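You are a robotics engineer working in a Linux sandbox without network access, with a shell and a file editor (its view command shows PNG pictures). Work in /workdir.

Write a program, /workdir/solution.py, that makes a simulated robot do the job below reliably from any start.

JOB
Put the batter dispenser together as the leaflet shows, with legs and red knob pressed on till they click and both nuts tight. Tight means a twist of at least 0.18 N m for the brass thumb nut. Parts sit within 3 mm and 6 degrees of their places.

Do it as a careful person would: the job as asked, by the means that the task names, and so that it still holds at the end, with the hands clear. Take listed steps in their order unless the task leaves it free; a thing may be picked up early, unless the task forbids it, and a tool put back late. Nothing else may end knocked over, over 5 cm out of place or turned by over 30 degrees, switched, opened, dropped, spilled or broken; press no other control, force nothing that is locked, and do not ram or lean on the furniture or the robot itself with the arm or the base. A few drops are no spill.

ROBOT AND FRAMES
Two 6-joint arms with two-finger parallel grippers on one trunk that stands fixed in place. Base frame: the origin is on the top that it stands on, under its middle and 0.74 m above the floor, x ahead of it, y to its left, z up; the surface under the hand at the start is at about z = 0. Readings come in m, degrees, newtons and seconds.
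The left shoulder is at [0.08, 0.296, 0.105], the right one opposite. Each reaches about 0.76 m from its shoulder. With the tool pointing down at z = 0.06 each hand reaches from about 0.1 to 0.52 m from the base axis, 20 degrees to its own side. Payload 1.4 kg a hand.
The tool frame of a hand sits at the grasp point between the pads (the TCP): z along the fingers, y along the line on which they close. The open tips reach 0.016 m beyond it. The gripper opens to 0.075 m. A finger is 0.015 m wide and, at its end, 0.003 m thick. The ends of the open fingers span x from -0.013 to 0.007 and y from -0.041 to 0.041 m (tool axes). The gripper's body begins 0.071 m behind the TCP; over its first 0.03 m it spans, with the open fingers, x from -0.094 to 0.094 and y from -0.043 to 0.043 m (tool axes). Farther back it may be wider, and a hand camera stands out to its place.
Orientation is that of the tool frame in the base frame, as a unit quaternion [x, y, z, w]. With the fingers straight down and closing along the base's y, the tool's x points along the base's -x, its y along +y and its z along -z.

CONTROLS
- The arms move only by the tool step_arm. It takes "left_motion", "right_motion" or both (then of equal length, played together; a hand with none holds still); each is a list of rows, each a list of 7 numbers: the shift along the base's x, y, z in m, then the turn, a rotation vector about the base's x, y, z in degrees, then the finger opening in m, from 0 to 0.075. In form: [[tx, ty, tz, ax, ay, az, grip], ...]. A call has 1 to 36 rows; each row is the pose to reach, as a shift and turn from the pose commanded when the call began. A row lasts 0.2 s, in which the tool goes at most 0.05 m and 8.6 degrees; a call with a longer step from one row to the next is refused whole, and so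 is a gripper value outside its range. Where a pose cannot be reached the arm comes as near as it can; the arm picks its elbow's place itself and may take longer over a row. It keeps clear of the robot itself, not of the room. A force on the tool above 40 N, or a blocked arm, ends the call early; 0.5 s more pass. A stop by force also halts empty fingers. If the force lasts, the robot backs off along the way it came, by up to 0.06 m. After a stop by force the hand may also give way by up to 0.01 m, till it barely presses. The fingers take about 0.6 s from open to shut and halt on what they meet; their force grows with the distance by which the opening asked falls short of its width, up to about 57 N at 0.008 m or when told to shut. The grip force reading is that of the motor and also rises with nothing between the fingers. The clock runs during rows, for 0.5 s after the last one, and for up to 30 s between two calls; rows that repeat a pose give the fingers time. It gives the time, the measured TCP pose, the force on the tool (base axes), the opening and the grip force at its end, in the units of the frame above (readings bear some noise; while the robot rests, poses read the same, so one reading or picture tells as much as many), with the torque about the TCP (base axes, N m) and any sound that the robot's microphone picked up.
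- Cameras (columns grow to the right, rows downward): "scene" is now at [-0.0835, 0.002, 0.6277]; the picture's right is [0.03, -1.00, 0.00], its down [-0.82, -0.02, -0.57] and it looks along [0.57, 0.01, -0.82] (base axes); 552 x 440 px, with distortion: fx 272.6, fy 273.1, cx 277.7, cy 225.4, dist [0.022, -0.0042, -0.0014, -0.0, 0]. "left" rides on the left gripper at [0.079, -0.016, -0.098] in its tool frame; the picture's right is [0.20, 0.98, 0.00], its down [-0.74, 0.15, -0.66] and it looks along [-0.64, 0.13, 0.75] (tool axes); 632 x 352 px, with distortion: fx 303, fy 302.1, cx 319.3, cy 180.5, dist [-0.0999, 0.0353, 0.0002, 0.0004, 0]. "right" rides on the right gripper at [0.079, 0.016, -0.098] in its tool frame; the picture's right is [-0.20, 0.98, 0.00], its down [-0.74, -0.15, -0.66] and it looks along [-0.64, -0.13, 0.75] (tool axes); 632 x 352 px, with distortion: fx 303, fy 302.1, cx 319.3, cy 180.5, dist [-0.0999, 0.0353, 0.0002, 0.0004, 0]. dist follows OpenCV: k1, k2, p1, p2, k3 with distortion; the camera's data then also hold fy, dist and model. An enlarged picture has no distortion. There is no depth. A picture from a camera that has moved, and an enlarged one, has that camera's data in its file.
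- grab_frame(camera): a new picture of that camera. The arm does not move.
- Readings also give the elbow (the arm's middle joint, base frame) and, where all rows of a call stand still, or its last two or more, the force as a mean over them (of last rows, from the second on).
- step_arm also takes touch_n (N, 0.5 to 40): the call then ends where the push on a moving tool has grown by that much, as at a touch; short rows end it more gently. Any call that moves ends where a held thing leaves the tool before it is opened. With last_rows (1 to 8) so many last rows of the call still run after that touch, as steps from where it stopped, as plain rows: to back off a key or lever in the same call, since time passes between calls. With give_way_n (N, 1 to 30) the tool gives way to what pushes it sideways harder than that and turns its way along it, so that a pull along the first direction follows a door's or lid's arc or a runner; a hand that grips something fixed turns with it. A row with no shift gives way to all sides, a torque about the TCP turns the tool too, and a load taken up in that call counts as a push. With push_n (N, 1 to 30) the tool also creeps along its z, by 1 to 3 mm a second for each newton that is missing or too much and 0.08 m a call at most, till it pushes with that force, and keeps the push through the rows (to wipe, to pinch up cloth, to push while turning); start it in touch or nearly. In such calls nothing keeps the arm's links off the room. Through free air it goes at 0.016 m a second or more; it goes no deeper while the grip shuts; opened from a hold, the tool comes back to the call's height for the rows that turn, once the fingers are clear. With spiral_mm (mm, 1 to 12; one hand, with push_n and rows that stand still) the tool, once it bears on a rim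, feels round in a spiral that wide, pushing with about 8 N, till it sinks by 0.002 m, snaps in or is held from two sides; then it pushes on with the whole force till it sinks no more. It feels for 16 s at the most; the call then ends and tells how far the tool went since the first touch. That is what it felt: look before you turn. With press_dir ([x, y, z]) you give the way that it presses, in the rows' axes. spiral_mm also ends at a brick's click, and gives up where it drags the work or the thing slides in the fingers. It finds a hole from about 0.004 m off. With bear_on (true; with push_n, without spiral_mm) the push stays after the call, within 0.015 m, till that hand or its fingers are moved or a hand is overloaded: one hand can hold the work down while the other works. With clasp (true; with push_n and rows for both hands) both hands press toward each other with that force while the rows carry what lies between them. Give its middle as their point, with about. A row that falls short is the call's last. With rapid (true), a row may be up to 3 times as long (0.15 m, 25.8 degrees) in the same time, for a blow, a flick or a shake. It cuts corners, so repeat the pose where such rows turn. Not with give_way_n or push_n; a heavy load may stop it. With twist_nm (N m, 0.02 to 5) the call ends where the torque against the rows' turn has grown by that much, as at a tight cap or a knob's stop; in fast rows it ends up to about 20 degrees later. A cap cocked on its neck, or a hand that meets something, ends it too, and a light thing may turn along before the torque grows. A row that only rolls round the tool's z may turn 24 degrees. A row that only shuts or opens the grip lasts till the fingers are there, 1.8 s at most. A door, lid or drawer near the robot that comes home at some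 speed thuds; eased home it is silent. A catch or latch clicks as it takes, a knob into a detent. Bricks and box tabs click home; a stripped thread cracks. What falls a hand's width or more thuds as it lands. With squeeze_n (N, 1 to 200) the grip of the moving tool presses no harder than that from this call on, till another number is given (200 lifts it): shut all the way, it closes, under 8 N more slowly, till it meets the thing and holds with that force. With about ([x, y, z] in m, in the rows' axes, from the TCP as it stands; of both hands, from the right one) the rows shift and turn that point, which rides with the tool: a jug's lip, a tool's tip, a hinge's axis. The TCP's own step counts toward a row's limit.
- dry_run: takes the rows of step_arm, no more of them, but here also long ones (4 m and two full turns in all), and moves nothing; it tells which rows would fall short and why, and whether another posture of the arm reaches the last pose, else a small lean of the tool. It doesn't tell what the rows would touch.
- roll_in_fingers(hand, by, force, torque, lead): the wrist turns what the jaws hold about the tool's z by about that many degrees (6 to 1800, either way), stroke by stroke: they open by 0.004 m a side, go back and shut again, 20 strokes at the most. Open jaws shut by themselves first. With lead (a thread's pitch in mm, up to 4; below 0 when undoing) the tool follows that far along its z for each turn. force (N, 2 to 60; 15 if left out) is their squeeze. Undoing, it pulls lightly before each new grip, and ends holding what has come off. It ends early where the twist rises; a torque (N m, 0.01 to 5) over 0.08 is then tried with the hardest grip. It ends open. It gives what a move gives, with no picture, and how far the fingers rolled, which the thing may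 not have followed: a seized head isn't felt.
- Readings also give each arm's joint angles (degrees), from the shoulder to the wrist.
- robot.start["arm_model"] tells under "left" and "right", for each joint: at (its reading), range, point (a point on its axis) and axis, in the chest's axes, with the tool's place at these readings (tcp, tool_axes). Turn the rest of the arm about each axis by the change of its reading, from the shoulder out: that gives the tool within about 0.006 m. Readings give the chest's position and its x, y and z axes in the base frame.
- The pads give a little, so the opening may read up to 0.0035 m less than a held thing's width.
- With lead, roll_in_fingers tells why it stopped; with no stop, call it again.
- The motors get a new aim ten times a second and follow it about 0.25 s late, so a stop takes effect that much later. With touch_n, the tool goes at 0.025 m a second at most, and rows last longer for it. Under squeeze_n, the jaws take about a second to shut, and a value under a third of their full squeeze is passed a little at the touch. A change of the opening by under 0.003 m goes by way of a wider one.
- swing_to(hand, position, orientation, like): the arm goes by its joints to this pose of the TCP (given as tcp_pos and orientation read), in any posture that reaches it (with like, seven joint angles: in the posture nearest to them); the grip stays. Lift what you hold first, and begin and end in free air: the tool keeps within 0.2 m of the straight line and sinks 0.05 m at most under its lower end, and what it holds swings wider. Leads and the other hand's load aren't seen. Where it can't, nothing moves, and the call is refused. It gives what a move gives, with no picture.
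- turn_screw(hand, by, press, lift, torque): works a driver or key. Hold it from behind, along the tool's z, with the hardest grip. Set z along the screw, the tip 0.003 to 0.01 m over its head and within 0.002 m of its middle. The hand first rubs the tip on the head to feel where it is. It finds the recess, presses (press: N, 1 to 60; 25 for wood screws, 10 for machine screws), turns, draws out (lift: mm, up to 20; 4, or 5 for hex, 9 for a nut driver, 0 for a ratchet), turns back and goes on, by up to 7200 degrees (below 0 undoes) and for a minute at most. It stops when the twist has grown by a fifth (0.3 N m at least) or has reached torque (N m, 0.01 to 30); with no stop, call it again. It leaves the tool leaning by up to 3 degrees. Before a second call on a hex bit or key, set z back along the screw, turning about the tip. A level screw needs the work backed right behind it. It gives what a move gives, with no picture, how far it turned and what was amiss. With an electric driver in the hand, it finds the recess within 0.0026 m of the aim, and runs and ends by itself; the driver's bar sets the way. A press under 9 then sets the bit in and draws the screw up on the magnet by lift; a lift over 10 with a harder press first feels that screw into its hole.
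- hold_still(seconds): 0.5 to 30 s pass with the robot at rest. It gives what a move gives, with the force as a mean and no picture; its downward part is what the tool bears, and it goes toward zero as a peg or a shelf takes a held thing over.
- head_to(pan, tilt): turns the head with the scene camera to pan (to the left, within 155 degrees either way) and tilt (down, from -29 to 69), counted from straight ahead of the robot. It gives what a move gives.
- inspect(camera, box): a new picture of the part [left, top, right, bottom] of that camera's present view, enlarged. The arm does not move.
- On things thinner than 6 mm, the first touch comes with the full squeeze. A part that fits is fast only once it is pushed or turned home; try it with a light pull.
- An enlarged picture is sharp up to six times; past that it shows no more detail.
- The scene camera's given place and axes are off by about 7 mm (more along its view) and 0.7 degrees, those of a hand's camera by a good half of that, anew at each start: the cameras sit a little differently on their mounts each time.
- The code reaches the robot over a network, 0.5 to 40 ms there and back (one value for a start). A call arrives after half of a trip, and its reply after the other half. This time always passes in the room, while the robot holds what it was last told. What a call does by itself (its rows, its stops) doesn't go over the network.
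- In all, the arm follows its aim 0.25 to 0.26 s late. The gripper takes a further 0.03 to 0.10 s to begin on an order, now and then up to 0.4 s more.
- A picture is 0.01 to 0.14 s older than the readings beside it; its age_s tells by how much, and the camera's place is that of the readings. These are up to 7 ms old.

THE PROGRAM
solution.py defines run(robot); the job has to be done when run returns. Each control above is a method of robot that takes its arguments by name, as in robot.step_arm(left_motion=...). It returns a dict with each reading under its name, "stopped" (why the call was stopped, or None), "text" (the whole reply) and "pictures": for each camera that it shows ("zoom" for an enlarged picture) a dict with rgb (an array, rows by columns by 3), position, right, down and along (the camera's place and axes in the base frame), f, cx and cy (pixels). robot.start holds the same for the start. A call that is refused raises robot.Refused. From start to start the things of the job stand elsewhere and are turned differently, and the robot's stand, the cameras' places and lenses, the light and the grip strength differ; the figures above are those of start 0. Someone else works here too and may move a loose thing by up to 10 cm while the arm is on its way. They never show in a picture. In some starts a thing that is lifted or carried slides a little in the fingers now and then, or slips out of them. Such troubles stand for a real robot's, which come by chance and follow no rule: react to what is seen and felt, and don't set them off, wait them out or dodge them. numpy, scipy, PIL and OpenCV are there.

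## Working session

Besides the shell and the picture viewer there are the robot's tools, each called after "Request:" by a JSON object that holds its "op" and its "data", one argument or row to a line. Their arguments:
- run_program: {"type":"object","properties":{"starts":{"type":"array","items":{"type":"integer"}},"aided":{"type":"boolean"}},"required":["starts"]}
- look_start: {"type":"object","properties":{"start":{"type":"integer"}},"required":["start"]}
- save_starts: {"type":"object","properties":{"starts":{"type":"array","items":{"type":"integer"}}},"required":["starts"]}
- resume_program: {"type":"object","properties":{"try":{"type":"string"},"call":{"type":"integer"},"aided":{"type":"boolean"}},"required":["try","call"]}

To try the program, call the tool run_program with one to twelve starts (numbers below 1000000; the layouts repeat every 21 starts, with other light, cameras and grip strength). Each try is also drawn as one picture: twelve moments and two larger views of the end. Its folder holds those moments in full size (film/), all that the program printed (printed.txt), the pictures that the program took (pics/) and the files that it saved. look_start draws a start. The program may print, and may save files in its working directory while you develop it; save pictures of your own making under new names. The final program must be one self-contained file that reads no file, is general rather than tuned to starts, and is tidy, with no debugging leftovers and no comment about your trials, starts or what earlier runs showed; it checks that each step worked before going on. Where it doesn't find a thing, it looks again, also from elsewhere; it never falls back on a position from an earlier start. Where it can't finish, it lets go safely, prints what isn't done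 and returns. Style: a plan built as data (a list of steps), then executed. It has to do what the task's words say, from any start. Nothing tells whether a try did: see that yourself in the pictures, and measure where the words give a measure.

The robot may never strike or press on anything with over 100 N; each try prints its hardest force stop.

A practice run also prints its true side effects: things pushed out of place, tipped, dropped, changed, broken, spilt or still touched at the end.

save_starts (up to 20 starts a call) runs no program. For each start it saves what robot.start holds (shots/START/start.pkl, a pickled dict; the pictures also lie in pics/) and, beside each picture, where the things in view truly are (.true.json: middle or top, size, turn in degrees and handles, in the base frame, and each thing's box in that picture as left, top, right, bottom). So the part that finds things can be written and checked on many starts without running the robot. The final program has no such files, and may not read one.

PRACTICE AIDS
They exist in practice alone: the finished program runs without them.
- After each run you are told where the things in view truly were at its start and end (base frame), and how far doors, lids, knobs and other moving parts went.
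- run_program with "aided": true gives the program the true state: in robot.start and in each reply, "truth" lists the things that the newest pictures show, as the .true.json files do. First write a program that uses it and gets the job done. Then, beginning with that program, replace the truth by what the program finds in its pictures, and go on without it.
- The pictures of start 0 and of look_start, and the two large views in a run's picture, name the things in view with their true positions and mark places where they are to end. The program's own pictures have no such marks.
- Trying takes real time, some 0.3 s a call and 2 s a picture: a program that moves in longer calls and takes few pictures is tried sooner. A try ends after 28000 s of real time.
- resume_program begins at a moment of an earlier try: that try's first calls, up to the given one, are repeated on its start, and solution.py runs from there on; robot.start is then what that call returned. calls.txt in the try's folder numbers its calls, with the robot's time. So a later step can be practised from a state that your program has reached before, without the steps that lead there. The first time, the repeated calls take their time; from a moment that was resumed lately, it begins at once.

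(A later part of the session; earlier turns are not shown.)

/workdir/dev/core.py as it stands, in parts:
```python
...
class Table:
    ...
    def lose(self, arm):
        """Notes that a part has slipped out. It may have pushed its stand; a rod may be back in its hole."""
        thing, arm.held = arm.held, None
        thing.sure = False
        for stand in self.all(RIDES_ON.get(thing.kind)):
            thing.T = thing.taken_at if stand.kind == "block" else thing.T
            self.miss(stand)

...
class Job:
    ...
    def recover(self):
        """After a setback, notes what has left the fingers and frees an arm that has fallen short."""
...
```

```bash
cd /workdir
for s in 6 9 12 15 19; do echo "=== $s"; grep -A400 -m1 DROPPED runs/046_start$s/log.txt | grep -v "  mv \|checkpoint" | cut -c1-150 | head -42; done
```

```text
=== 6
[78 110s] DROPPED funnel (457 -2 157) 4
[80 114s] MISS rest
[80 114s] SETBACK the rest is not where it was
[81 114s] TRUTH ([0.472, -0.176, 0.071], 14, -93.0)
[83 114s]    see 036 scene 1solids 0.51 493 (37.8 -15.4 2.5 0.0 0.3 -0.0)
[84 114s]    see 037 scene funnel 0.24 614 (-28.6 3.4 3.3 -0.3 -0.1 -105.8)
[87 119s]    lean 038 scene funnel LEAN 0.23 (80 -475 29) 55 -20 50s TRUE ([0.472, -0.176, 0.071], 14, -93.0)
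[90 129s]    lean 039 scene funnel LEAN 0.15 (363 472 22) 54 -54 48s TRUE ([0.472, -0.176, 0.071], 14, -93.0)
[91 129s]    lean 040 scene funnel LEAN 0.11 (329 565 69) 39 126 33s TRUE ([0.472, -0.176, 0.071], 14, -93.0)
[92 129s]    lean 041 scene funnel LEAN 0.19 (411 520 30) 40 -7 36s TRUE ([0.472, -0.176, 0.071], 14, -93.0)
[93 129s]    lean 042 scene funnel LEAN 0.19 (366 437 69) 38 -107 33s TRUE ([0.472, -0.176, 0.071], 14, -93.0)
[99 168s]    lean 043 scene funnel LEAN 0.60 (489 -179 58) 14 -93 27s TRUE ([0.472, -0.176, 0.071], 14, -93.0)
[99 168s] PUTBY funnel
[99 168s] HOLD funnel 1.12 right 28 [0, 0] (500 -121 -0)
[102 179s]    see 044 right 7solids 0.66 532 (-12.8 -1.9 8.2 -0.5 1.2 -0.1)
[104 184s]    see 045 right 7solids 0.62 638 (-0.9 -0.8 0.7 0.0 0.2 -0.1)
[107 187s]    see 046 right 7solids 0.62 720 (-0.6 0.4 1.1 0.2 -0.1 0.1)
[110 190s]    see 047 right 7solids 0.62 729 (-0.6 1.0 0.1 -0.0 -0.1 0.1)
[117 200s] picked  F(-2.4 -1.2 -6.6) M(0.18 -0.11 -0.03) a-r(1.7 1.4 11.8) w2.9 off (0.5 0.0 0.2 -0.0 0.2 0.0)
[121 210s]    see 048 left 1solids 0.74 375 (-2.4 -4.9 -0.1 0.0 -0.2 -0.1)
[122 210s]    see 049 right 1solids 0.68 35 (-3.2 -5.8 -2.6 -0.1 0.2 -0.1)
[123 210s]    see 050 scene 1solids 0.76 516 (-2.4 -1.7 -1.3 -0.1 -0.2 -0.0)
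[123 210s]    see 051 left funnel 0.60 697 (-0.2 1.3 0.3 0.2 0.4 0.2)
[123 210s]    see 052 right funnel 0.52 726 (-0.3 0.0 -0.3 -0.2 0.0 0.6)
[123 210s]    see 053 scene funnel 0.44 592 (-0.9 -0.3 0.2 0.1 -0.2 -0.1)
[123 210s] measured True (-9.4 7.9 88.5 1.6 3.2 0.5)  slid (0.4 1.1 0.3 -0.6 0.3 -0.5) local (2.7 5.4 2.6 0.2 -0.3 -0.3)
[127 217s]    see 054 left 1solids 0.71 303 (-0.0 0.7 0.8 -0.0 0.1 0.0)
[128 217s]    see 055 right 1solids 0.58 85 (-0.8 1.6 0.5 0.1 0.1 0.0)
[129 217s]    see 056 scene 1solids 0.72 399 (-4.0 -1.3 0.8 -0.0 -0.2 -0.0)
[129 217s]    see 057 left funnel 0.60 640 (0.3 1.2 0.3 0.5 -0.1 -0.3)
[129 217s]    see 058 right funnel 0.52 725 (-0.2 -0.5 0.5 -0.4 0.1 0.1)
[129 217s]    see 059 scene funnel 0.51 444 (-0.6 -0.3 0.0 -0.2 0.1 0.4)
[129 217s] measured True (0.9 -1.0 23.0 0.2 -0.5 0.1)  slid (-0.2 0.2 0.2 -0.1 -0.1 0.0) local (4.0 4.0 1.4 0.3 -0.4 -0.3)
[134 226s] entered True -5.7
[137 229s]    see 060 left 1solids 0.76 190 (-0.1 0.2 0.2 -0.0 -0.2 -0.0)
[138 229s]    see 061 right 1solids 0.85 41 (-0.7 0.6 -0.4 -0.2 -0.0 0.0)
[139 229s]    see 062 scene 1solids 0.76 286 (-3.3 -1.5 -0.2 -0.0 -0.2 -0.0)
[139 229s]    see 063 left funnel 0.68 528 (0.2 -0.7 -0.6 -0.2 0.3 -0.1)
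[139 229s]    see 064 right funnel 0.62 669 (0.2 0.2 0.1 0.3 -0.2 -0.0)
[139 229s]    see 065 scene funnel 0.62 368 (0.4 -0.1 -0.8 -0.1 -0.2 0.1)
[139 229s] measured True (0.6 0.6 0.2 -0.1 -0.0 0.2)  slid (-0.2 -0.1 -0.1 0.1 -0.0 0.1) local (4.9 3.2 1.8 0.4 -0.2 -0.3)
[142 234s]    see 066 left 1solids 0.75 191 (-0.0 0.1 0.1 -0.0 0.0 0.0)
=== 9
[77 109s] DROPPED funnel (535 -314 244) 22
[79 113s] MISS rest
[79 113s] SETBACK the rest is not where it was
[80 113s] TRUTH ([0.538, -0.257, 0.071], 13, -130.0)
[82 113s]    see 036 scene 1solids 0.45 430 (32.3 -16.1 2.3 0.1 0.3 -0.0)
[83 113s]    see 037 scene funnel 0.22 623 (-32.5 1.7 1.3 0.4 0.3 -141.4)
[86 117s]    lean 038 scene funnel LEAN 0.20 (135 -635 88) 62 -2 40s TRUE ([0.538, -0.257, 0.071], 13, -130.0)
[87 117s]    lean 039 scene funnel LEAN 0.29 (670 -648 82) 88 -43 42s TRUE ([0.538, -0.257, 0.071], 13, -130.0)
[88 117s]    lean 040 scene funnel LEAN 0.19 (249 399 100) 78 17 33s TRUE ([0.538, -0.257, 0.071], 13, -130.0)
[91 142s]    lean 041 scene funnel LEAN 0.33 (239 343 71) 55 -116 36s TRUE ([0.538, -0.257, 0.071], 13, -130.0)
[92 142s]    lean 042 scene funnel LEAN 0.34 (239 345 71) 55 -116 34s TRUE ([0.538, -0.257, 0.071], 13, -130.0)
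[93 142s]    lean 043 scene funnel LEAN 0.30 (266 414 33) 53 72 32s TRUE ([0.538, -0.257, 0.071], 13, -130.0)
[99 169s]    lean 044 scene funnel LEAN 0.29 (237 367 64) 54 -108 24s TRUE ([0.538, -0.257, 0.071], 13, -130.0)
[100 169s]    lean 045 scene funnel LEAN 0.30 (261 421 33) 54 74 34s TRUE ([0.538, -0.257, 0.071], 13, -130.0)
[101 169s]    lean 046 scene funnel LEAN 0.28 (237 365 63) 54 -107 34s TRUE ([0.538, -0.257, 0.071], 13, -130.0)
[102 169s]    lean 047 scene funnel LEAN 0.29 (261 420 33) 54 74 33s TRUE ([0.538, -0.257, 0.071], 13, -130.0)
[103 169s]    lean 048 scene funnel LEAN 0.33 (275 379 12) 54 1 33s TRUE ([0.538, -0.257, 0.071], 13, -130.0)
[104 169s]    lean 049 scene funnel LEAN 0.29 (261 420 32) 54 73 21s TRUE ([0.538, -0.257, 0.071], 13, -130.0)
[107 217s]    lean 050 scene funnel LEAN 0.33 (241 342 68) 55 -112 30s TRUE ([0.538, -0.257, 0.071], 13, -130.0)
[108 217s]    lean 051 scene funnel LEAN 0.29 (238 351 72) 55 -119 29s TRUE ([0.538, -0.257, 0.071], 13, -130.0)
[109 217s]    lean 052 scene funnel LEAN 0.34 (239 349 71) 55 -116 29s TRUE ([0.538, -0.257, 0.071], 13, -130.0)
[110 217s]    lean 053 scene funnel LEAN 0.33 (241 342 68) 55 -111 25s TRUE ([0.538, -0.257, 0.071], 13, -130.0)
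[111 217s]    lean 054 scene funnel LEAN 0.39 (281 377 12) 55 -1 28s TRUE ([0.538, -0.257, 0.071], 13, -130.0)
[112 217s]    lean 055 scene funnel LEAN 0.28 (227 378 84) 53 174 25s TRUE ([0.538, -0.257, 0.071], 13, -130.0)
[117 274s]    lean 056 scene funnel LEAN 0.31 (266 419 33) 53 72 25s TRUE ([0.538, -0.257, 0.071], 13, -130.0)
[118 274s]    lean 057 scene funnel LEAN 0.29 (227 383 84) 53 174 26s TRUE ([0.538, -0.257, 0.071], 13, -130.0)
[119 274s]    lean 058 scene funnel LEAN 0.35 (240 348 69) 55 -114 22s TRUE ([0.538, -0.257, 0.071], 13, -130.0)
[120 274s]    lean 059 scene funnel LEAN 0.33 (281 378 12) 55 0 23s TRUE ([0.538, -0.257, 0.071], 13, -130.0)
[121 274s]    lean 060 scene funnel LEAN 0.28 (227 380 84) 53 169 18s TRUE ([0.538, -0.257, 0.071], 13, -130.0)
[122 274s]    lean 061 scene funnel LEAN 0.32 (240 341 69) 55 -114 17s TRUE ([0.538, -0.257, 0.071], 13, -130.0)
[125 331s]    lean 062 right funnel LEAN 0.17 (83 -625 66) 31 154 14s TRUE ([0.538, -0.257, 0.071], 13, -130.0)
[126 331s]    lean 063 right funnel LEAN 0.22 (105 -679 53) 24 138 15s TRUE ([0.538, -0.257, 0.071], 13, -130.0)
[127 331s]    lean 064 right funnel LEAN 0.20 (118 -758 80) 22 -100 11s TRUE ([0.538, -0.257, 0.071], 13, -130.0)
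[128 331s]    lean 065 right funnel LEAN 0.21 (11 -585 36) 63 -171 11s TRUE ([0.538, -0.257, 0.071], 13, -130.0)
[129 331s]    lean 066 right funnel LEAN 0.18 (9 -628 24) 47 92 13s TRUE ([0.538, -0.257, 0.071], 13, -130.0)
[130 331s]    lean 067 right funnel LEAN 0.28 (125 -731 76) 12 -93 13s TRUE ([0.538, -0.257, 0.071], 13, -130.0)
[133 376s]    lean 068 right funnel LEAN 0.20 (195 -509 79) 32 43 8s TRUE ([0.538, -0.257, 0.071], 13, -130.0)
[134 376s]    lean 069 right funnel LEAN 0.33 (111 -608 78) 26 42 11s TRUE ([0.538, -0.257, 0.071], 13, -130.0)
[137 394s]    lean 070 right funnel LEAN 0.03 (788 -211 28) 54 38 10s TRUE ([0.538, -0.257, 0.071], 13, -130.0)
[138 394s]    lean 071 right funnel LEAN 0.22 (596 86 87) 60 -5 10s TRUE ([0.538, -0.257, 0.071], 13, -130.0)
[139 394s]    lean 072 right funnel LEAN 0.05 (1018 -88 31) 84 159 10s TRUE ([0.538, -0.257, 0.071], 13, -130.0)
[140 394s]    lean 073 right funnel LEAN 0.03 (1444 -490 56) 87 -20 9s TRUE ([0.538, -0.257, 0.071], 13, -130.0)
=== 12
[77 109s] DROPPED funnel (295 -76 152) 4
[79 113s] MISS rest
[79 113s] SETBACK the rest is not where it was
[80 113s] TRUTH ([0.38, -0.093, 0.038], 49, -62.0)
[82 113s]    see 038 scene 1solids 0.77 496 (33.5 -27.5 -3.7 0.1 -0.3 -0.0)
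[83 113s]    see 039 scene funnel 0.16 553 (-0.8 -0.9 -2.2 0.1 0.5 -37.7)
[83 113s] MISS nut
[83 113s] SETBACK the nut is not where it was
[84 113s]    lean 040 scene funnel LEAN 0.15 (351 -24 52) 20 47 53s TRUE ([0.38, -0.093, 0.038], 49, -62.0)
[87 128s]    lean 041 scene funnel LEAN 0.16 (94 -582 12) 54 -32 36s TRUE ([0.38, -0.093, 0.038], 49, -62.0)
[88 128s]    lean 042 scene funnel LEAN 0.26 (491 -540 43) 28 55 23s TRUE ([0.38, -0.093, 0.038], 49, -62.0)
[91 142s]    lean 043 scene funnel LEAN 0.23 (185 531 88) 97 177 28s TRUE ([0.38, -0.093, 0.038], 49, -62.0)
[92 142s]    lean 044 scene funnel LEAN 0.24 (227 519 102) 93 -25 27s TRUE ([0.38, -0.093, 0.038], 49, -62.0)
[93 142s]    lean 045 scene funnel LEAN 0.25 (227 519 102) 93 -22 21s TRUE ([0.38, -0.093, 0.038], 49, -62.0)
[96 142s]    lean 046 right funnel LEAN 0.17 (525 -198 57) 22 58 20s TRUE ([0.38, -0.093, 0.038], 49, -62.0)
[97 142s]    lean 047 right funnel LEAN 0.05 (746 76 75) 51 75 28s TRUE ([0.38, -0.093, 0.038], 49, -62.0)
[98 142s]    lean 048 right funnel LEAN 0.05 (719 81 85) 59 70 34s TRUE ([0.38, -0.093, 0.038], 49, -62.0)
[99 142s]    lean 049 right funnel LEAN 0.09 (646 265 71) 61 136 30s TRUE ([0.38, -0.093, 0.038], 49, -62.0)
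[100 142s]    lean 050 right funnel LEAN 0.19 (530 -157 50) 24 -38 30s TRUE ([0.38, -0.093, 0.038], 49, -62.0)
[101 142s]    lean 051 right funnel LEAN 0.19 (569 -159 60) 32 89 26s TRUE ([0.38, -0.093, 0.038], 49, -62.0)
[105 205s]    lean 052 scene funnel LEAN 0.14 (380 -92 60) 40 -80 29s TRUE ([0.38, -0.093, 0.038], 49, -62.0)
[106 205s]    lean 053 scene funnel LEAN 0.16 (506 -563 103) 92 -108 21s TRUE ([0.38, -0.093, 0.038], 49, -62.0)
[107 205s]    lean 054 scene funnel LEAN 0.22 (204 562 56) 59 95 25s TRUE ([0.38, -0.093, 0.038], 49, -62.0)
[108 205s]    lean 055 scene funnel LEAN 0.20 (187 533 85) 59 145 22s TRUE ([0.38, -0.093, 0.038], 49, -62.0)
[109 205s]    lean 056 scene funnel LEAN 0.19 (187 533 85) 59 145 18s TRUE ([0.38, -0.093, 0.038], 49, -62.0)
[110 205s]    lean 057 scene funnel LEAN 0.19 (187 530 85) 59 147 17s TRUE ([0.38, -0.093, 0.038], 49, -62.0)
[113 251s]    lean 058 scene funnel LEAN 0.14 (377 -9 51) 57 91 29s TRUE ([0.38, -0.093, 0.038], 49, -62.0)
[116 263s]    lean 059 scene funnel LEAN 0.40 (581 -321 32) 38 -2 22s TRUE ([0.38, -0.093, 0.038], 49, -62.0)
[117 263s]    lean 060 scene funnel LEAN 0.39 (581 -319 32) 38 -2 23s TRUE ([0.38, -0.093, 0.038], 49, -62.0)
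[118 263s]    lean 061 scene funnel LEAN 0.27 (517 -165 82) 38 142 26s TRUE ([0.38, -0.093, 0.038], 49, -62.0)
[119 263s]    lean 062 scene funnel LEAN 0.34 (512 -197 86) 38 -163 16s TRUE ([0.38, -0.093, 0.038], 49, -62.0)
[120 263s]    lean 063 scene funnel LEAN 0.29 (572 -214 38) 38 -47 15s TRUE ([0.38, -0.093, 0.038], 49, -62.0)
[122 263s]    lean 064 scene funnel LEAN 0.15 (302 -16 68) 17 121 13s TRUE ([0.38, -0.093, 0.038], 49, -62.0)
[123 263s]    lean 065 scene funnel LEAN 0.35 (568 -587 87) 90 144 15s TRUE ([0.38, -0.093, 0.038], 49, -62.0)
[124 263s]    lean 066 scene funnel LEAN 0.21 (507 -608 67) 96 -48 16s TRUE ([0.38, -0.093, 0.038], 49, -62.0)
[125 263s]    lean 067 scene funnel LEAN 0.39 (581 -334 32) 38 -2 17s TRUE ([0.38, -0.093, 0.038], 49, -62.0)
[126 263s]    lean 068 scene funnel LEAN 0.34 (524 -296 77) 38 123 18s TRUE ([0.38, -0.093, 0.038], 49, -62.0)
[127 263s]    lean 069 scene funnel LEAN 0.36 (570 -360 40) 38 -53 15s TRUE ([0.38, -0.093, 0.038], 49, -62.0)
[132 363s]    lean 070 right funnel LEAN 0.21 (201 -459 76) 11 -178 13s TRUE ([0.38, -0.093, 0.038], 49, -62.0)
[133 363s]    lean 071 right funnel LEAN 0.00 (-7634 -6788 18) 50 -133 8s TRUE ([0.38, -0.093, 0.038], 49, -62.0)
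[134 363s]    lean 072 right funnel LEAN 0.23 (532 498 20) 59 -117 10s TRUE ([0.38, -0.093, 0.038], 49, -62.0)
[135 363s]    lean 073 right funnel LEAN 0.00 (-7083 -5073 15) 87 60 7s TRUE ([0.38, -0.093, 0.038], 49, -62.0)
=== 15
[76 112s] DROPPED funnel (504 -374 344) 45
[78 116s] MISS rest
[78 116s] SETBACK the rest is not where it was
[79 116s] TRUTH ([0.518, -0.483, 0.057], 101, -177.0)
[81 116s]    see 036 scene 1solids 0.72 464 (35.1 -21.3 -0.6 -0.0 -0.2 -0.0)
[82 116s]    see 037 scene funnel 0.12 568 (1.0 -1.4 1.5 0.1 0.3 -42.6)
[83 116s]    lean 038 scene funnel LEAN 0.32 (538 -498 39) 98 -177 44s TRUE ([0.518, -0.483, 0.057], 101, -177.0)
[86 129s]    lean 039 scene funnel LEAN 0.28 (336 -696 78) 14 -177 29s TRUE ([0.518, -0.483, 0.057], 101, -177.0)
[87 129s]    lean 040 scene funnel LEAN 0.32 (543 -498 39) 99 -176 43s TRUE ([0.518, -0.483, 0.057], 101, -177.0)
[88 129s]    lean 041 scene funnel LEAN 0.26 (583 -770 71) 93 -51 31s TRUE ([0.518, -0.483, 0.057], 101, -177.0)
[89 129s]    lean 042 scene funnel LEAN 0.25 (591 -775 68) 92 -50 29s TRUE ([0.518, -0.483, 0.057], 101, -177.0)
[90 129s]    lean 043 scene funnel LEAN 0.24 (424 -731 67) 16 -136 22s TRUE ([0.518, -0.483, 0.057], 101, -177.0)
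[96 165s]    lean 044 scene funnel LEAN 0.34 (541 -497 39) 100 -175 21s TRUE ([0.518, -0.483, 0.057], 101, -177.0)
[99 174s]    lean 045 scene funnel LEAN 0.26 (357 -735 63) 21 -132 21s TRUE ([0.518, -0.483, 0.057], 101, -177.0)
[100 174s]    lean 046 scene funnel LEAN 0.35 (541 -498 39) 98 -177 29s TRUE ([0.518, -0.483, 0.057], 101, -177.0)
[101 174s]    lean 047 scene funnel LEAN 0.32 (543 -498 40) 100 -176 36s TRUE ([0.518, -0.483, 0.057], 101, -177.0)
[102 174s]    lean 048 scene funnel LEAN 0.35 (541 -498 39) 98 -177 31s TRUE ([0.518, -0.483, 0.057], 101, -177.0)
[103 174s]    lean 049 scene funnel LEAN 0.24 (541 -696 91) 89 131 32s TRUE ([0.518, -0.483, 0.057], 101, -177.0)
[106 212s]    lean 050 scene funnel LEAN 0.08 (306 628 71) 60 134 26s TRUE ([0.518, -0.483, 0.057], 101, -177.0)
[107 212s]    lean 051 scene funnel LEAN 0.18 (330 482 19) 55 142 25s TRUE ([0.518, -0.483, 0.057], 101, -177.0)
[108 212s]    lean 052 scene funnel LEAN 0.18 (358 483 18) 55 139 27s TRUE ([0.518, -0.483, 0.057], 101, -177.0)
[109 212s]    lean 053 scene funnel LEAN 0.16 (596 445 73) 54 -30 26s TRUE ([0.518, -0.483, 0.057], 101, -177.0)
[110 212s]    lean 054 scene funnel LEAN 0.13 (589 487 16) 54 53 22s TRUE ([0.518, -0.483, 0.057], 101, -177.0)
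[111 212s]    lean 055 scene funnel LEAN 0.30 (217 560 43) 58 84 18s TRUE ([0.518, -0.483, 0.057], 101, -177.0)
[114 261s]    lean 056 scene funnel LEAN 0.36 (541 -498 39) 98 -177 24s TRUE ([0.518, -0.483, 0.057], 101, -177.0)
[115 261s]    lean 057 scene funnel LEAN 0.35 (541 -498 39) 97 -177 20s TRUE ([0.518, -0.483, 0.057], 101, -177.0)
[116 261s]    lean 058 scene funnel LEAN 0.18 (620 -742 59) 77 -49 18s TRUE ([0.518, -0.483, 0.057], 101, -177.0)
[119 288s]    lean 059 scene funnel LEAN 0.34 (173 440 12) 54 91 25s TRUE ([0.518, -0.483, 0.057], 101, -177.0)
[120 288s]    lean 060 scene funnel LEAN 0.33 (236 262 71) 55 -115 22s TRUE ([0.518, -0.483, 0.057], 101, -177.0)
[121 288s]    lean 061 scene funnel LEAN 0.39 (277 294 12) 55 -5 24s TRUE ([0.518, -0.483, 0.057], 101, -177.0)
[124 319s]    lean 062 right funnel LEAN 0.24 (174 -754 65) 44 -69 17s TRUE ([0.518, -0.483, 0.057], 101, -177.0)
[125 319s]    lean 063 right funnel LEAN 0.24 (115 -709 58) 57 136 14s TRUE ([0.518, -0.483, 0.057], 101, -177.0)
[126 319s]    lean 064 right funnel LEAN 0.26 (94 -774 83) 83 -99 12s TRUE ([0.518, -0.483, 0.057], 101, -177.0)
[127 319s]    lean 065 right funnel LEAN 0.17 (52 -759 100) 100 24 9s TRUE ([0.518, -0.483, 0.057], 101, -177.0)
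[128 319s]    lean 066 right funnel LEAN 0.21 (-19 -777 67) 13 -176 18s TRUE ([0.518, -0.483, 0.057], 101, -177.0)
[131 358s]    lean 067 right funnel LEAN 0.17 (545 -519 49) 95 -66 13s TRUE ([0.518, -0.483, 0.057], 101, -177.0)
[132 358s]    lean 068 right funnel LEAN 0.18 (593 -512 57) 14 -51 14s TRUE ([0.518, -0.483, 0.057], 101, -177.0)
[133 358s]    lean 069 right funnel LEAN 0.20 (551 -764 83) 44 -59 12s TRUE ([0.518, -0.483, 0.057], 101, -177.0)
[134 358s]    lean 070 right funnel LEAN 0.23 (459 -695 56) 15 148 7s TRUE ([0.518, -0.483, 0.057], 101, -177.0)
[137 386s]    lean 071 right funnel LEAN 0.30 (313 -741 83) 31 -103 8s TRUE ([0.518, -0.483, 0.057], 101, -177.0)
[138 386s]    lean 072 right funnel LEAN 0.23 (384 -683 94) 90 106 8s TRUE ([0.518, -0.483, 0.057], 101, -177.0)
[139 386s]    lean 073 right funnel LEAN 0.18 (452 -754 61) 62 -48 10s TRUE ([0.518, -0.483, 0.057], 101, -177.0)
=== 19
[73 107s] DROPPED funnel (477 -220 205) 22
[75 111s] MISS rest
[75 111s] SETBACK the rest is not where it was
[76 111s] TRUTH ([0.449, -0.171, 0.071], 15, -77.0)
[78 111s]    see 036 scene 1solids 0.46 508 (34.2 -17.3 4.3 -0.2 -0.1 0.0)
[79 111s]    see 037 scene funnel 0.26 676 (-13.6 -1.5 0.1 -0.2 0.5 -87.2)
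[80 111s]    lean 038 scene funnel LEAN 0.37 (630 -570 94) 90 144 45s TRUE ([0.449, -0.171, 0.071], 15, -77.0)
[81 111s]    lean 039 scene funnel LEAN 0.26 (622 -564 57) 90 144 43s TRUE ([0.449, -0.171, 0.071], 15, -77.0)
[84 134s]    lean 040 scene funnel LEAN 0.19 (-74 -442 33) 93 86 33s TRUE ([0.449, -0.171, 0.071], 15, -77.0)
[85 134s]    lean 041 scene funnel LEAN 0.17 (-7 -570 27) 55 -100 31s TRUE ([0.449, -0.171, 0.071], 15, -77.0)
[88 151s]    lean 042 scene funnel LEAN 0.39 (283 366 12) 54 1 32s TRUE ([0.449, -0.171, 0.071], 15, -77.0)
[89 151s]    lean 043 scene funnel LEAN 0.40 (283 365 12) 54 1 26s TRUE ([0.449, -0.171, 0.071], 15, -77.0)
[95 170s]    lean 044 scene funnel LEAN 0.25 (622 -564 58) 90 144 23s TRUE ([0.449, -0.171, 0.071], 15, -77.0)
[96 170s]    lean 045 scene funnel LEAN 0.19 (158 -484 61) 58 99 29s TRUE ([0.449, -0.171, 0.071], 15, -77.0)
[99 186s]    lean 046 scene funnel LEAN 0.00 (-20 -591 24) 45 163 19s TRUE ([0.449, -0.171, 0.071], 15, -77.0)
[102 193s]    lean 047 scene funnel LEAN 0.37 (283 369 12) 54 2 37s TRUE ([0.449, -0.171, 0.071], 15, -77.0)
[103 193s]    lean 048 scene funnel LEAN 0.18 (231 364 84) 56 -179 36s TRUE ([0.449, -0.171, 0.071], 15, -77.0)
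[104 193s]    lean 049 scene funnel LEAN 0.33 (235 383 80) 54 139 24s TRUE ([0.449, -0.171, 0.071], 15, -77.0)
[106 193s]    lean 050 scene funnel LEAN 0.42 (472 -192 57) 15 -77 25s TRUE ([0.449, -0.171, 0.071], 15, -77.0)
[107 193s]    lean 051 scene funnel LEAN 0.40 (283 365 12) 54 4 29s TRUE ([0.449, -0.171, 0.071], 15, -77.0)
[110 237s]    lean 052 scene funnel LEAN 0.22 (556 -549 80) 91 -37 24s TRUE ([0.449, -0.171, 0.071], 15, -77.0)
[111 237s]    lean 053 scene funnel LEAN 0.34 (153 -566 56) 62 -94 23s TRUE ([0.449, -0.171, 0.071], 15, -77.0)
[114 255s]    lean 054 scene funnel LEAN 0.33 (235 386 79) 54 137 31s TRUE ([0.449, -0.171, 0.071], 15, -77.0)
[115 255s]    lean 055 scene funnel LEAN 0.33 (240 332 73) 54 -120 24s TRUE ([0.449, -0.171, 0.071], 15, -77.0)
[116 255s]    lean 056 scene funnel LEAN 0.26 (232 374 83) 54 172 25s TRUE ([0.449, -0.171, 0.071], 15, -77.0)
[117 255s]    lean 057 scene funnel LEAN 0.39 (283 349 12) 54 1 27s TRUE ([0.449, -0.171, 0.071], 15, -77.0)
[120 297s]    lean 058 right funnel LEAN 0.09 (789 157 21) 75 29 18s TRUE ([0.449, -0.171, 0.071], 15, -77.0)
[121 297s]    lean 059 right funnel LEAN 0.20 (254 -152 72) 6 -107 24s TRUE ([0.449, -0.171, 0.071], 15, -77.0)
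[122 297s]    lean 060 right funnel LEAN 0.20 (252 -79 63) 9 119 16s TRUE ([0.449, -0.171, 0.071], 15, -77.0)
[127 333s]    lean 061 right funnel LEAN 0.25 (512 -55 73) 27 -114 10s TRUE ([0.449, -0.171, 0.071], 15, -77.0)
[128 333s]    lean 062 right funnel LEAN 0.23 (432 -137 71) 49 80 15s TRUE ([0.449, -0.171, 0.071], 15, -77.0)
[132 355s]    lean 063 right funnel LEAN 0.21 (-41 -535 35) 82 132 19s TRUE ([0.449, -0.171, 0.071], 15, -77.0)
[133 355s]    lean 064 right funnel LEAN 0.20 (33 -610 55) 94 -80 13s TRUE ([0.449, -0.171, 0.071], 15, -77.0)
[134 355s]    lean 065 right funnel LEAN 0.20 (-21 -481 79) 85 45 13s TRUE ([0.449, -0.171, 0.071], 15, -77.0)
[135 355s]    lean 066 right funnel LEAN 0.21 (-63 -524 15) 83 159 12s TRUE ([0.449, -0.171, 0.071], 15, -77.0)
[139 395s]    lean 067 left funnel LEAN 0.18 (313 654 29) 48 140 9s TRUE ([0.449, -0.171, 0.071], 15, -77.0)
[140 395s]    lean 068 left funnel LEAN 0.11 (284 706 95) 74 -4 12s TRUE ([0.449, -0.171, 0.071], 15, -77.0)
[141 395s]    lean 069 left funnel LEAN 0.26 (90 737 78) 20 -132 11s TRUE ([0.449, -0.171, 0.071], 15, -77.0)
[142 395s]    lean 070 left funnel LEAN 0.38 (216 728 57) 89 -104 11s TRUE ([0.449, -0.171, 0.071], 15, -77.0)
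[143 395s]    lean 071 left funnel LEAN 0.25 (55 755 55) 76 -70 10s TRUE ([0.449, -0.171, 0.071], 15, -77.0)
[144 395s]    lean 072 left funnel LEAN 0.27 (90 737 79) 20 -132 12s TRUE ([0.449, -0.171, 0.071], 15, -77.0)
[147 434s]    lean 073 left funnel LEAN 0.32 (222 688 36) 62 -43 8s TRUE ([0.449, -0.171, 0.071], 15, -77.0)
```

```bash
cd /workdir && cp final_v1.py solution.py && ls && wc -l src/*.py && cat build.py
```

```text
__pycache__
build.py
dev
final_v1.py
pics
runs
shots
solution.py
src
src_039
src_v1
start0
tools
v
   181 src/10_geometry.py
   258 src/20_shapes.py
   207 src/30_vision.py
   243 src/40_robot.py
   184 src/50_table.py
    91 src/60_grasps.py
   298 src/70_survey.py
    88 src/75_calibrate.py
    89 src/78_measure.py
   279 src/80_skills.py
   402 src/90_plan.py
  2320 total
import glob,sys
core=''.join(open(f).read() for f in sorted(glob.glob('/workdir/src/*.py'))).rstrip()+'\n'
open('/workdir/dev/core.py','w').write(core)
if sys.argv[1:]==['final']: open('/workdir/solution.py','w').write(core)
elif len(sys.argv)>1:
    head="import sys; sys.path.insert(0,'/workdir/dev')\nimport core\nfrom core import *\n"
    open('/workdir/solution.py','w').write(head+''.join('\n\n'+open('/workdir/dev/'+a+'.py').read() for a in sys.argv[1:]))
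```

```bash
cd /workdir && diff -ru src_v1 src | grep -v '^Only' | head -400
```

```text
diff -ru src_v1/50_table.py src/50_table.py
--- src_v1/50_table.py	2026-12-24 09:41:43.966344549 +0000
+++ src/50_table.py	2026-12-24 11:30:57.903245615 +0000
@@ -11,7 +11,7 @@
     once found again it has `strayed`, and may have fallen over."""
 
     def __init__(self, kind, T, fitted=False):
-        self.kind, self.part, self.T, self.fitted = kind, kind, T, fitted
+        self.kind, self.part, self.T, self.taken_at, self.fitted = kind, kind, T, T, fitted
         self.sure, self.strayed, self.tight = True, False, False
 
     def solids(self):
@@ -78,6 +78,14 @@
             t.sure = False
         return Setback(f"the {thing.kind} is not where it was")
 
+    def lose(self, arm):
+        """Notes that a part has slipped out. It may have pushed its stand; a rod may be back in its hole."""
+        thing, arm.held = arm.held, None
+        thing.sure = False
+        for stand in self.all(RIDES_ON.get(thing.kind)):
+            thing.T = thing.taken_at if stand.kind == "block" else thing.T
+            self.miss(stand)
+
     def clearance(self, arm, qs, opening, without=(), close=(), other=None):
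         """Room that an arm and its load have at each of the joint readings, and the room between
         its fingers and the table or the `close` solids, which they are meant to come near."""
diff -ru src_v1/70_survey.py src/70_survey.py
--- src_v1/70_survey.py	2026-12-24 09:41:43.966358998 +0000
+++ src/70_survey.py	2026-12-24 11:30:57.893611647 +0000
@@ -6,6 +6,7 @@
     "brass": ((-9, -0.05, 0.3), (9, 0.35, 9)),
     "teal": ((-9, -9, -9), (9, -0.4, 9)),
     "grey": ((-0.65, -0.3, -0.5), (9, -0.075, -0.1)),
+    "steel": ((-9, -0.3, -0.6), (9, 0.1, -0.08)),
     "dark": ((-9, -0.3, -9), (-0.6, 0.2, 0.25)),
 }
 # How a thing shows from above: a band of colour round a short line, at some height (millimetres).
@@ -19,6 +20,7 @@
     "bar": Mark("dark", 7, 62, 0, 10, (-7, 0, 7), 190),
     "nut": Mark("brass", 9, 0, 0, 12, (0,), 70),
     "knob": Mark("red", 14, 0, 0, 14, (0,), 70),
+    "funnel": Mark("steel", 5, 0, 0, 60, ROUND, 320),
 }
 CELL = 2.5 * MM
 GRID = np.stack(np.meshgrid(np.arange(-0.04, 0.72, CELL), np.arange(-0.8, 0.8, CELL), indexing="ij"), axis=2)
@@ -26,6 +28,8 @@
 PLUNGER_IN_BLOCK = pose([BLOCK_HOLES[3] * MM, 0, 4 * MM])
 COUNT = {"leg": 3, "nut": 2}
 TOPPLING = ("nut", "bar")
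+LEANS = [rz(a) @ ry(tilt) for tilt, step in ((0, 360), (14, 60), (28, 30), (42, 20), (56, 15), (75, 20), (95, 20))
+         for a in range(0, 360, step)]
 ON_TABLE = doubt((15, 15, 5), (0.5, 0.5, 8))
 NOOKS = np.array(list(product(np.arange(0.02, 0.65, 0.025), np.arange(-0.7, 0.71, 0.025), [0.01])))
 SEEN, FOUND = 0.36, 0.42
@@ -104,6 +108,30 @@
     return max(sights.items(), key=lambda item: item[1].score + 0.04 * (item[0] == part) if item[1] else 0)
 
 
+def find_leaning(view, point, blockers):
+    """Finds the funnel on the table, on the line of sight to a point, however it leans: first its round
+    body, then the turn of its handle. Returns its pose, or None."""
+    middle = pose(0.07 * UP)
+    solids, cover = moved(SHAPES["funnel"], inv(middle)), doubt(3, 3)
+
+    def grounded(T):
+        lowest = ((solids[0].p - [0, middle[2, 3]]) @ [-norm(T[:2, 2]), T[2, 2]]).min()
+        return pose(view.floor(T, -lowest)[:3, 3], T[:3, :3])
+
+    guesses = [grounded(pose(point, R)) for R in LEANS]
+    sights = []
+    for start, _ in view.shrunk(2).places(solids[:1], guesses, 0.05, blockers, 24):
+        for reaches in ((10, 7, 5), (4, 3, 2)):
+            start = grounded(start)
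+            sight = view.refine(solids[:1], start, start, doubt(3, 5), blockers, reaches)
+            start = sight.T
+        sights.append(sight)
+    sights.sort(key=lambda s: -view.evidence(solids[:1], s.T, blockers))
+    sight = max((view.best_turn(solids, s, cover, blockers) for s in sights[:3]),
+                key=lambda s: view.evidence(solids, s.T, blockers))
+    return Sight(grounded(sight.T) @ inv(middle), sight.score, None)
+
+
 class Survey:
     """Keeps the table's list of things up to date."""
 
@@ -177,7 +205,8 @@
         """Notes that a loose thing has gone if its mark is plainly missing from its place."""
         table = self.table
         group = table.group(thing)
-        if thing.T[2, 3] > 0.005 or thing.kind == "block" and not any(t.kind == "plunger" for t in group):
+        unmarked = thing.kind == "funnel" or thing.kind == "block" and not any(t.kind == "plunger" for t in group)
+        if unmarked or thing.T[2, 3] > 0.005:
             return
         point = (thing.T @ PLUNGER_IN_BLOCK if thing.kind == "block" else thing.T)[:3, 3] + 0.02 * UP
         uv = view.pixel(apply(inv(view.T), point))
@@ -191,6 +220,8 @@
 
     def examine(self, camera, kind, point, turn):
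         """Takes a close look at a spot and lists the thing if it is there."""
+        if kind == "funnel":
+            return self.find_dropped_funnel(camera, point)
         table, mark = self.table, MARKS[kind]
         view = camera.look(point, mark.width * MM)
         gone = sorted((t for t in table.all(kind) if not t.sure), key=lambda t: norm(t.T[:3, 3] - point))
@@ -221,7 +252,9 @@
             table.things += [Thing("plunger", thing.T @ PLUNGER_IN_BLOCK)]
             table.things += [Thing("leg", thing.T @ T) for T in LEGS_IN_BLOCK]
             self.find_leaflet()
-        elif laden:
+        elif laden and not self.find_funnel(camera, thing):
+            table.miss(thing)
+        elif kind == "rest" and self.missing(["funnel"]):
             self.find_funnel(camera, thing)
 
     def level_head(self, view, sight, T):
@@ -234,7 +267,7 @@
         self.table.all("base")[0].T = pose((step @ sight.T)[:3, 3] * [1, 1, 0], T[:3, :3])
 
     def find_funnel(self, camera, rest):
-        """Finds which way the funnel is turned on its rest."""
+        """Finds which way the funnel is turned on its rest; tells whether it is there."""
         table = self.table
         view = camera.look(rest.T[:3, 3] + 0.09 * UP, 0.3)
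         cover = doubt(5, (1, 1, 8))
@@ -243,8 +276,14 @@
         if sight:
             table.things = [t for t in table.things if t.kind != "funnel"]
             table.things.append(Thing("funnel", pose(rest.T[:3, 3], rz(heading(sight.T[:3, 0])))))
-        else:
-            table.miss(rest)
+        return bool(sight)
+
+    def find_dropped_funnel(self, camera, point):
+        for funnel in self.table.all("funnel", False):
+            view = camera.look(point, MARKS["funnel"].width * MM)
+            sight = find_leaning(view, point, self.table.blockers(camera))
+            if sight.score > FOUND:
+                funnel.T, funnel.sure = sight.T, True
 
     def find_leaflet(self):
         """The leaflet stands somewhere behind the block, facing the robot."""
diff -ru src_v1/80_skills.py src/80_skills.py
--- src_v1/80_skills.py	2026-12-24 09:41:43.966414190 +0000
+++ src/80_skills.py	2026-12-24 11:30:57.896447799 +0000
@@ -12,7 +12,8 @@
     group = [thing] if thing.fitted else table.group(thing)
     solids = [s.moved(inv(thing.T)) for t in group for s in t.solids()]
     round_, first = len(group) == 1 and thing.kind in ROUND_PARTS, mm > 5
-    cover = doubt((mm, mm, min(0.6 * mm, 6)), (0.5, 0.5, 0.1 if round_ else min(mm / 2, 5)))
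+    leaning, turn = thing.kind == "funnel" and lean(thing.T) > 0.1, min(mm / 2, 5)
+    cover = doubt(mm, turn) if leaning else doubt((mm, mm, min(0.6 * mm, 6)), (0.5, 0.5, 0.1 if round_ else turn))
     guesses = turned(thing.T, (0, -8, 8, -16, 16) if first and thing.kind not in ROUND_PARTS else (0,))
     blockers = table.blockers(arm, group)
     sight = view.locate(solids, guesses, cover, 3 * mm * MM, blockers, 5)
@@ -21,7 +22,8 @@
         sight = view.best_turn(solids, sight, cover, blockers)
         seen = sight.score > FOUND and abs(between(thing.T, sight.T)[5]) < 25
     if seen:
-        level = thing.T if thing.fitted else shifted(thing.T, between(thing.T, sight.T) * [1, 1, 0, 0, 0, 1])
+        free = [1, 1, 0, leaning, leaning, 1]
+        level = thing.T if thing.fitted else shifted(thing.T, between(thing.T, sight.T) * free)
         arm.local, move = level @ inv(sight.T) @ arm.local, level @ inv(thing.T)
         for t in group:
             t.T = move @ t.T
@@ -80,7 +82,7 @@
         let_go(arm, thing.kind)
         raise table.miss(thing)
     off = untwist(inv(arm.tool()) @ thing.T @ grasp)
-    arm.held, arm.grip = thing, twist(off * [1, 0, 1, 0, 1, 0]) @ inv(grasp)
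+    thing.taken_at, arm.held, arm.grip = thing.T, thing, twist(off * [1, 0, 1, 0, 1, 0]) @ inv(grasp)
 
 
 def take_over(table, giver, hold):
diff -ru src_v1/90_plan.py src/90_plan.py
--- src_v1/90_plan.py	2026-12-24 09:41:43.966428064 +0000
+++ src/90_plan.py	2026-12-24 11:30:57.904939698 +0000
@@ -262,7 +262,7 @@
         """After a setback, notes what has left the fingers and frees an arm that has fallen short."""
         for arm in self.rig.arms:
             if arm.held and not holds(arm, arm.held.kind):
-                arm.held.sure, arm.held = False, None
+                self.table.lose(arm)
             if arm.balked:
                 with suppress(*TROUBLE):
                     arm.retreat()
```

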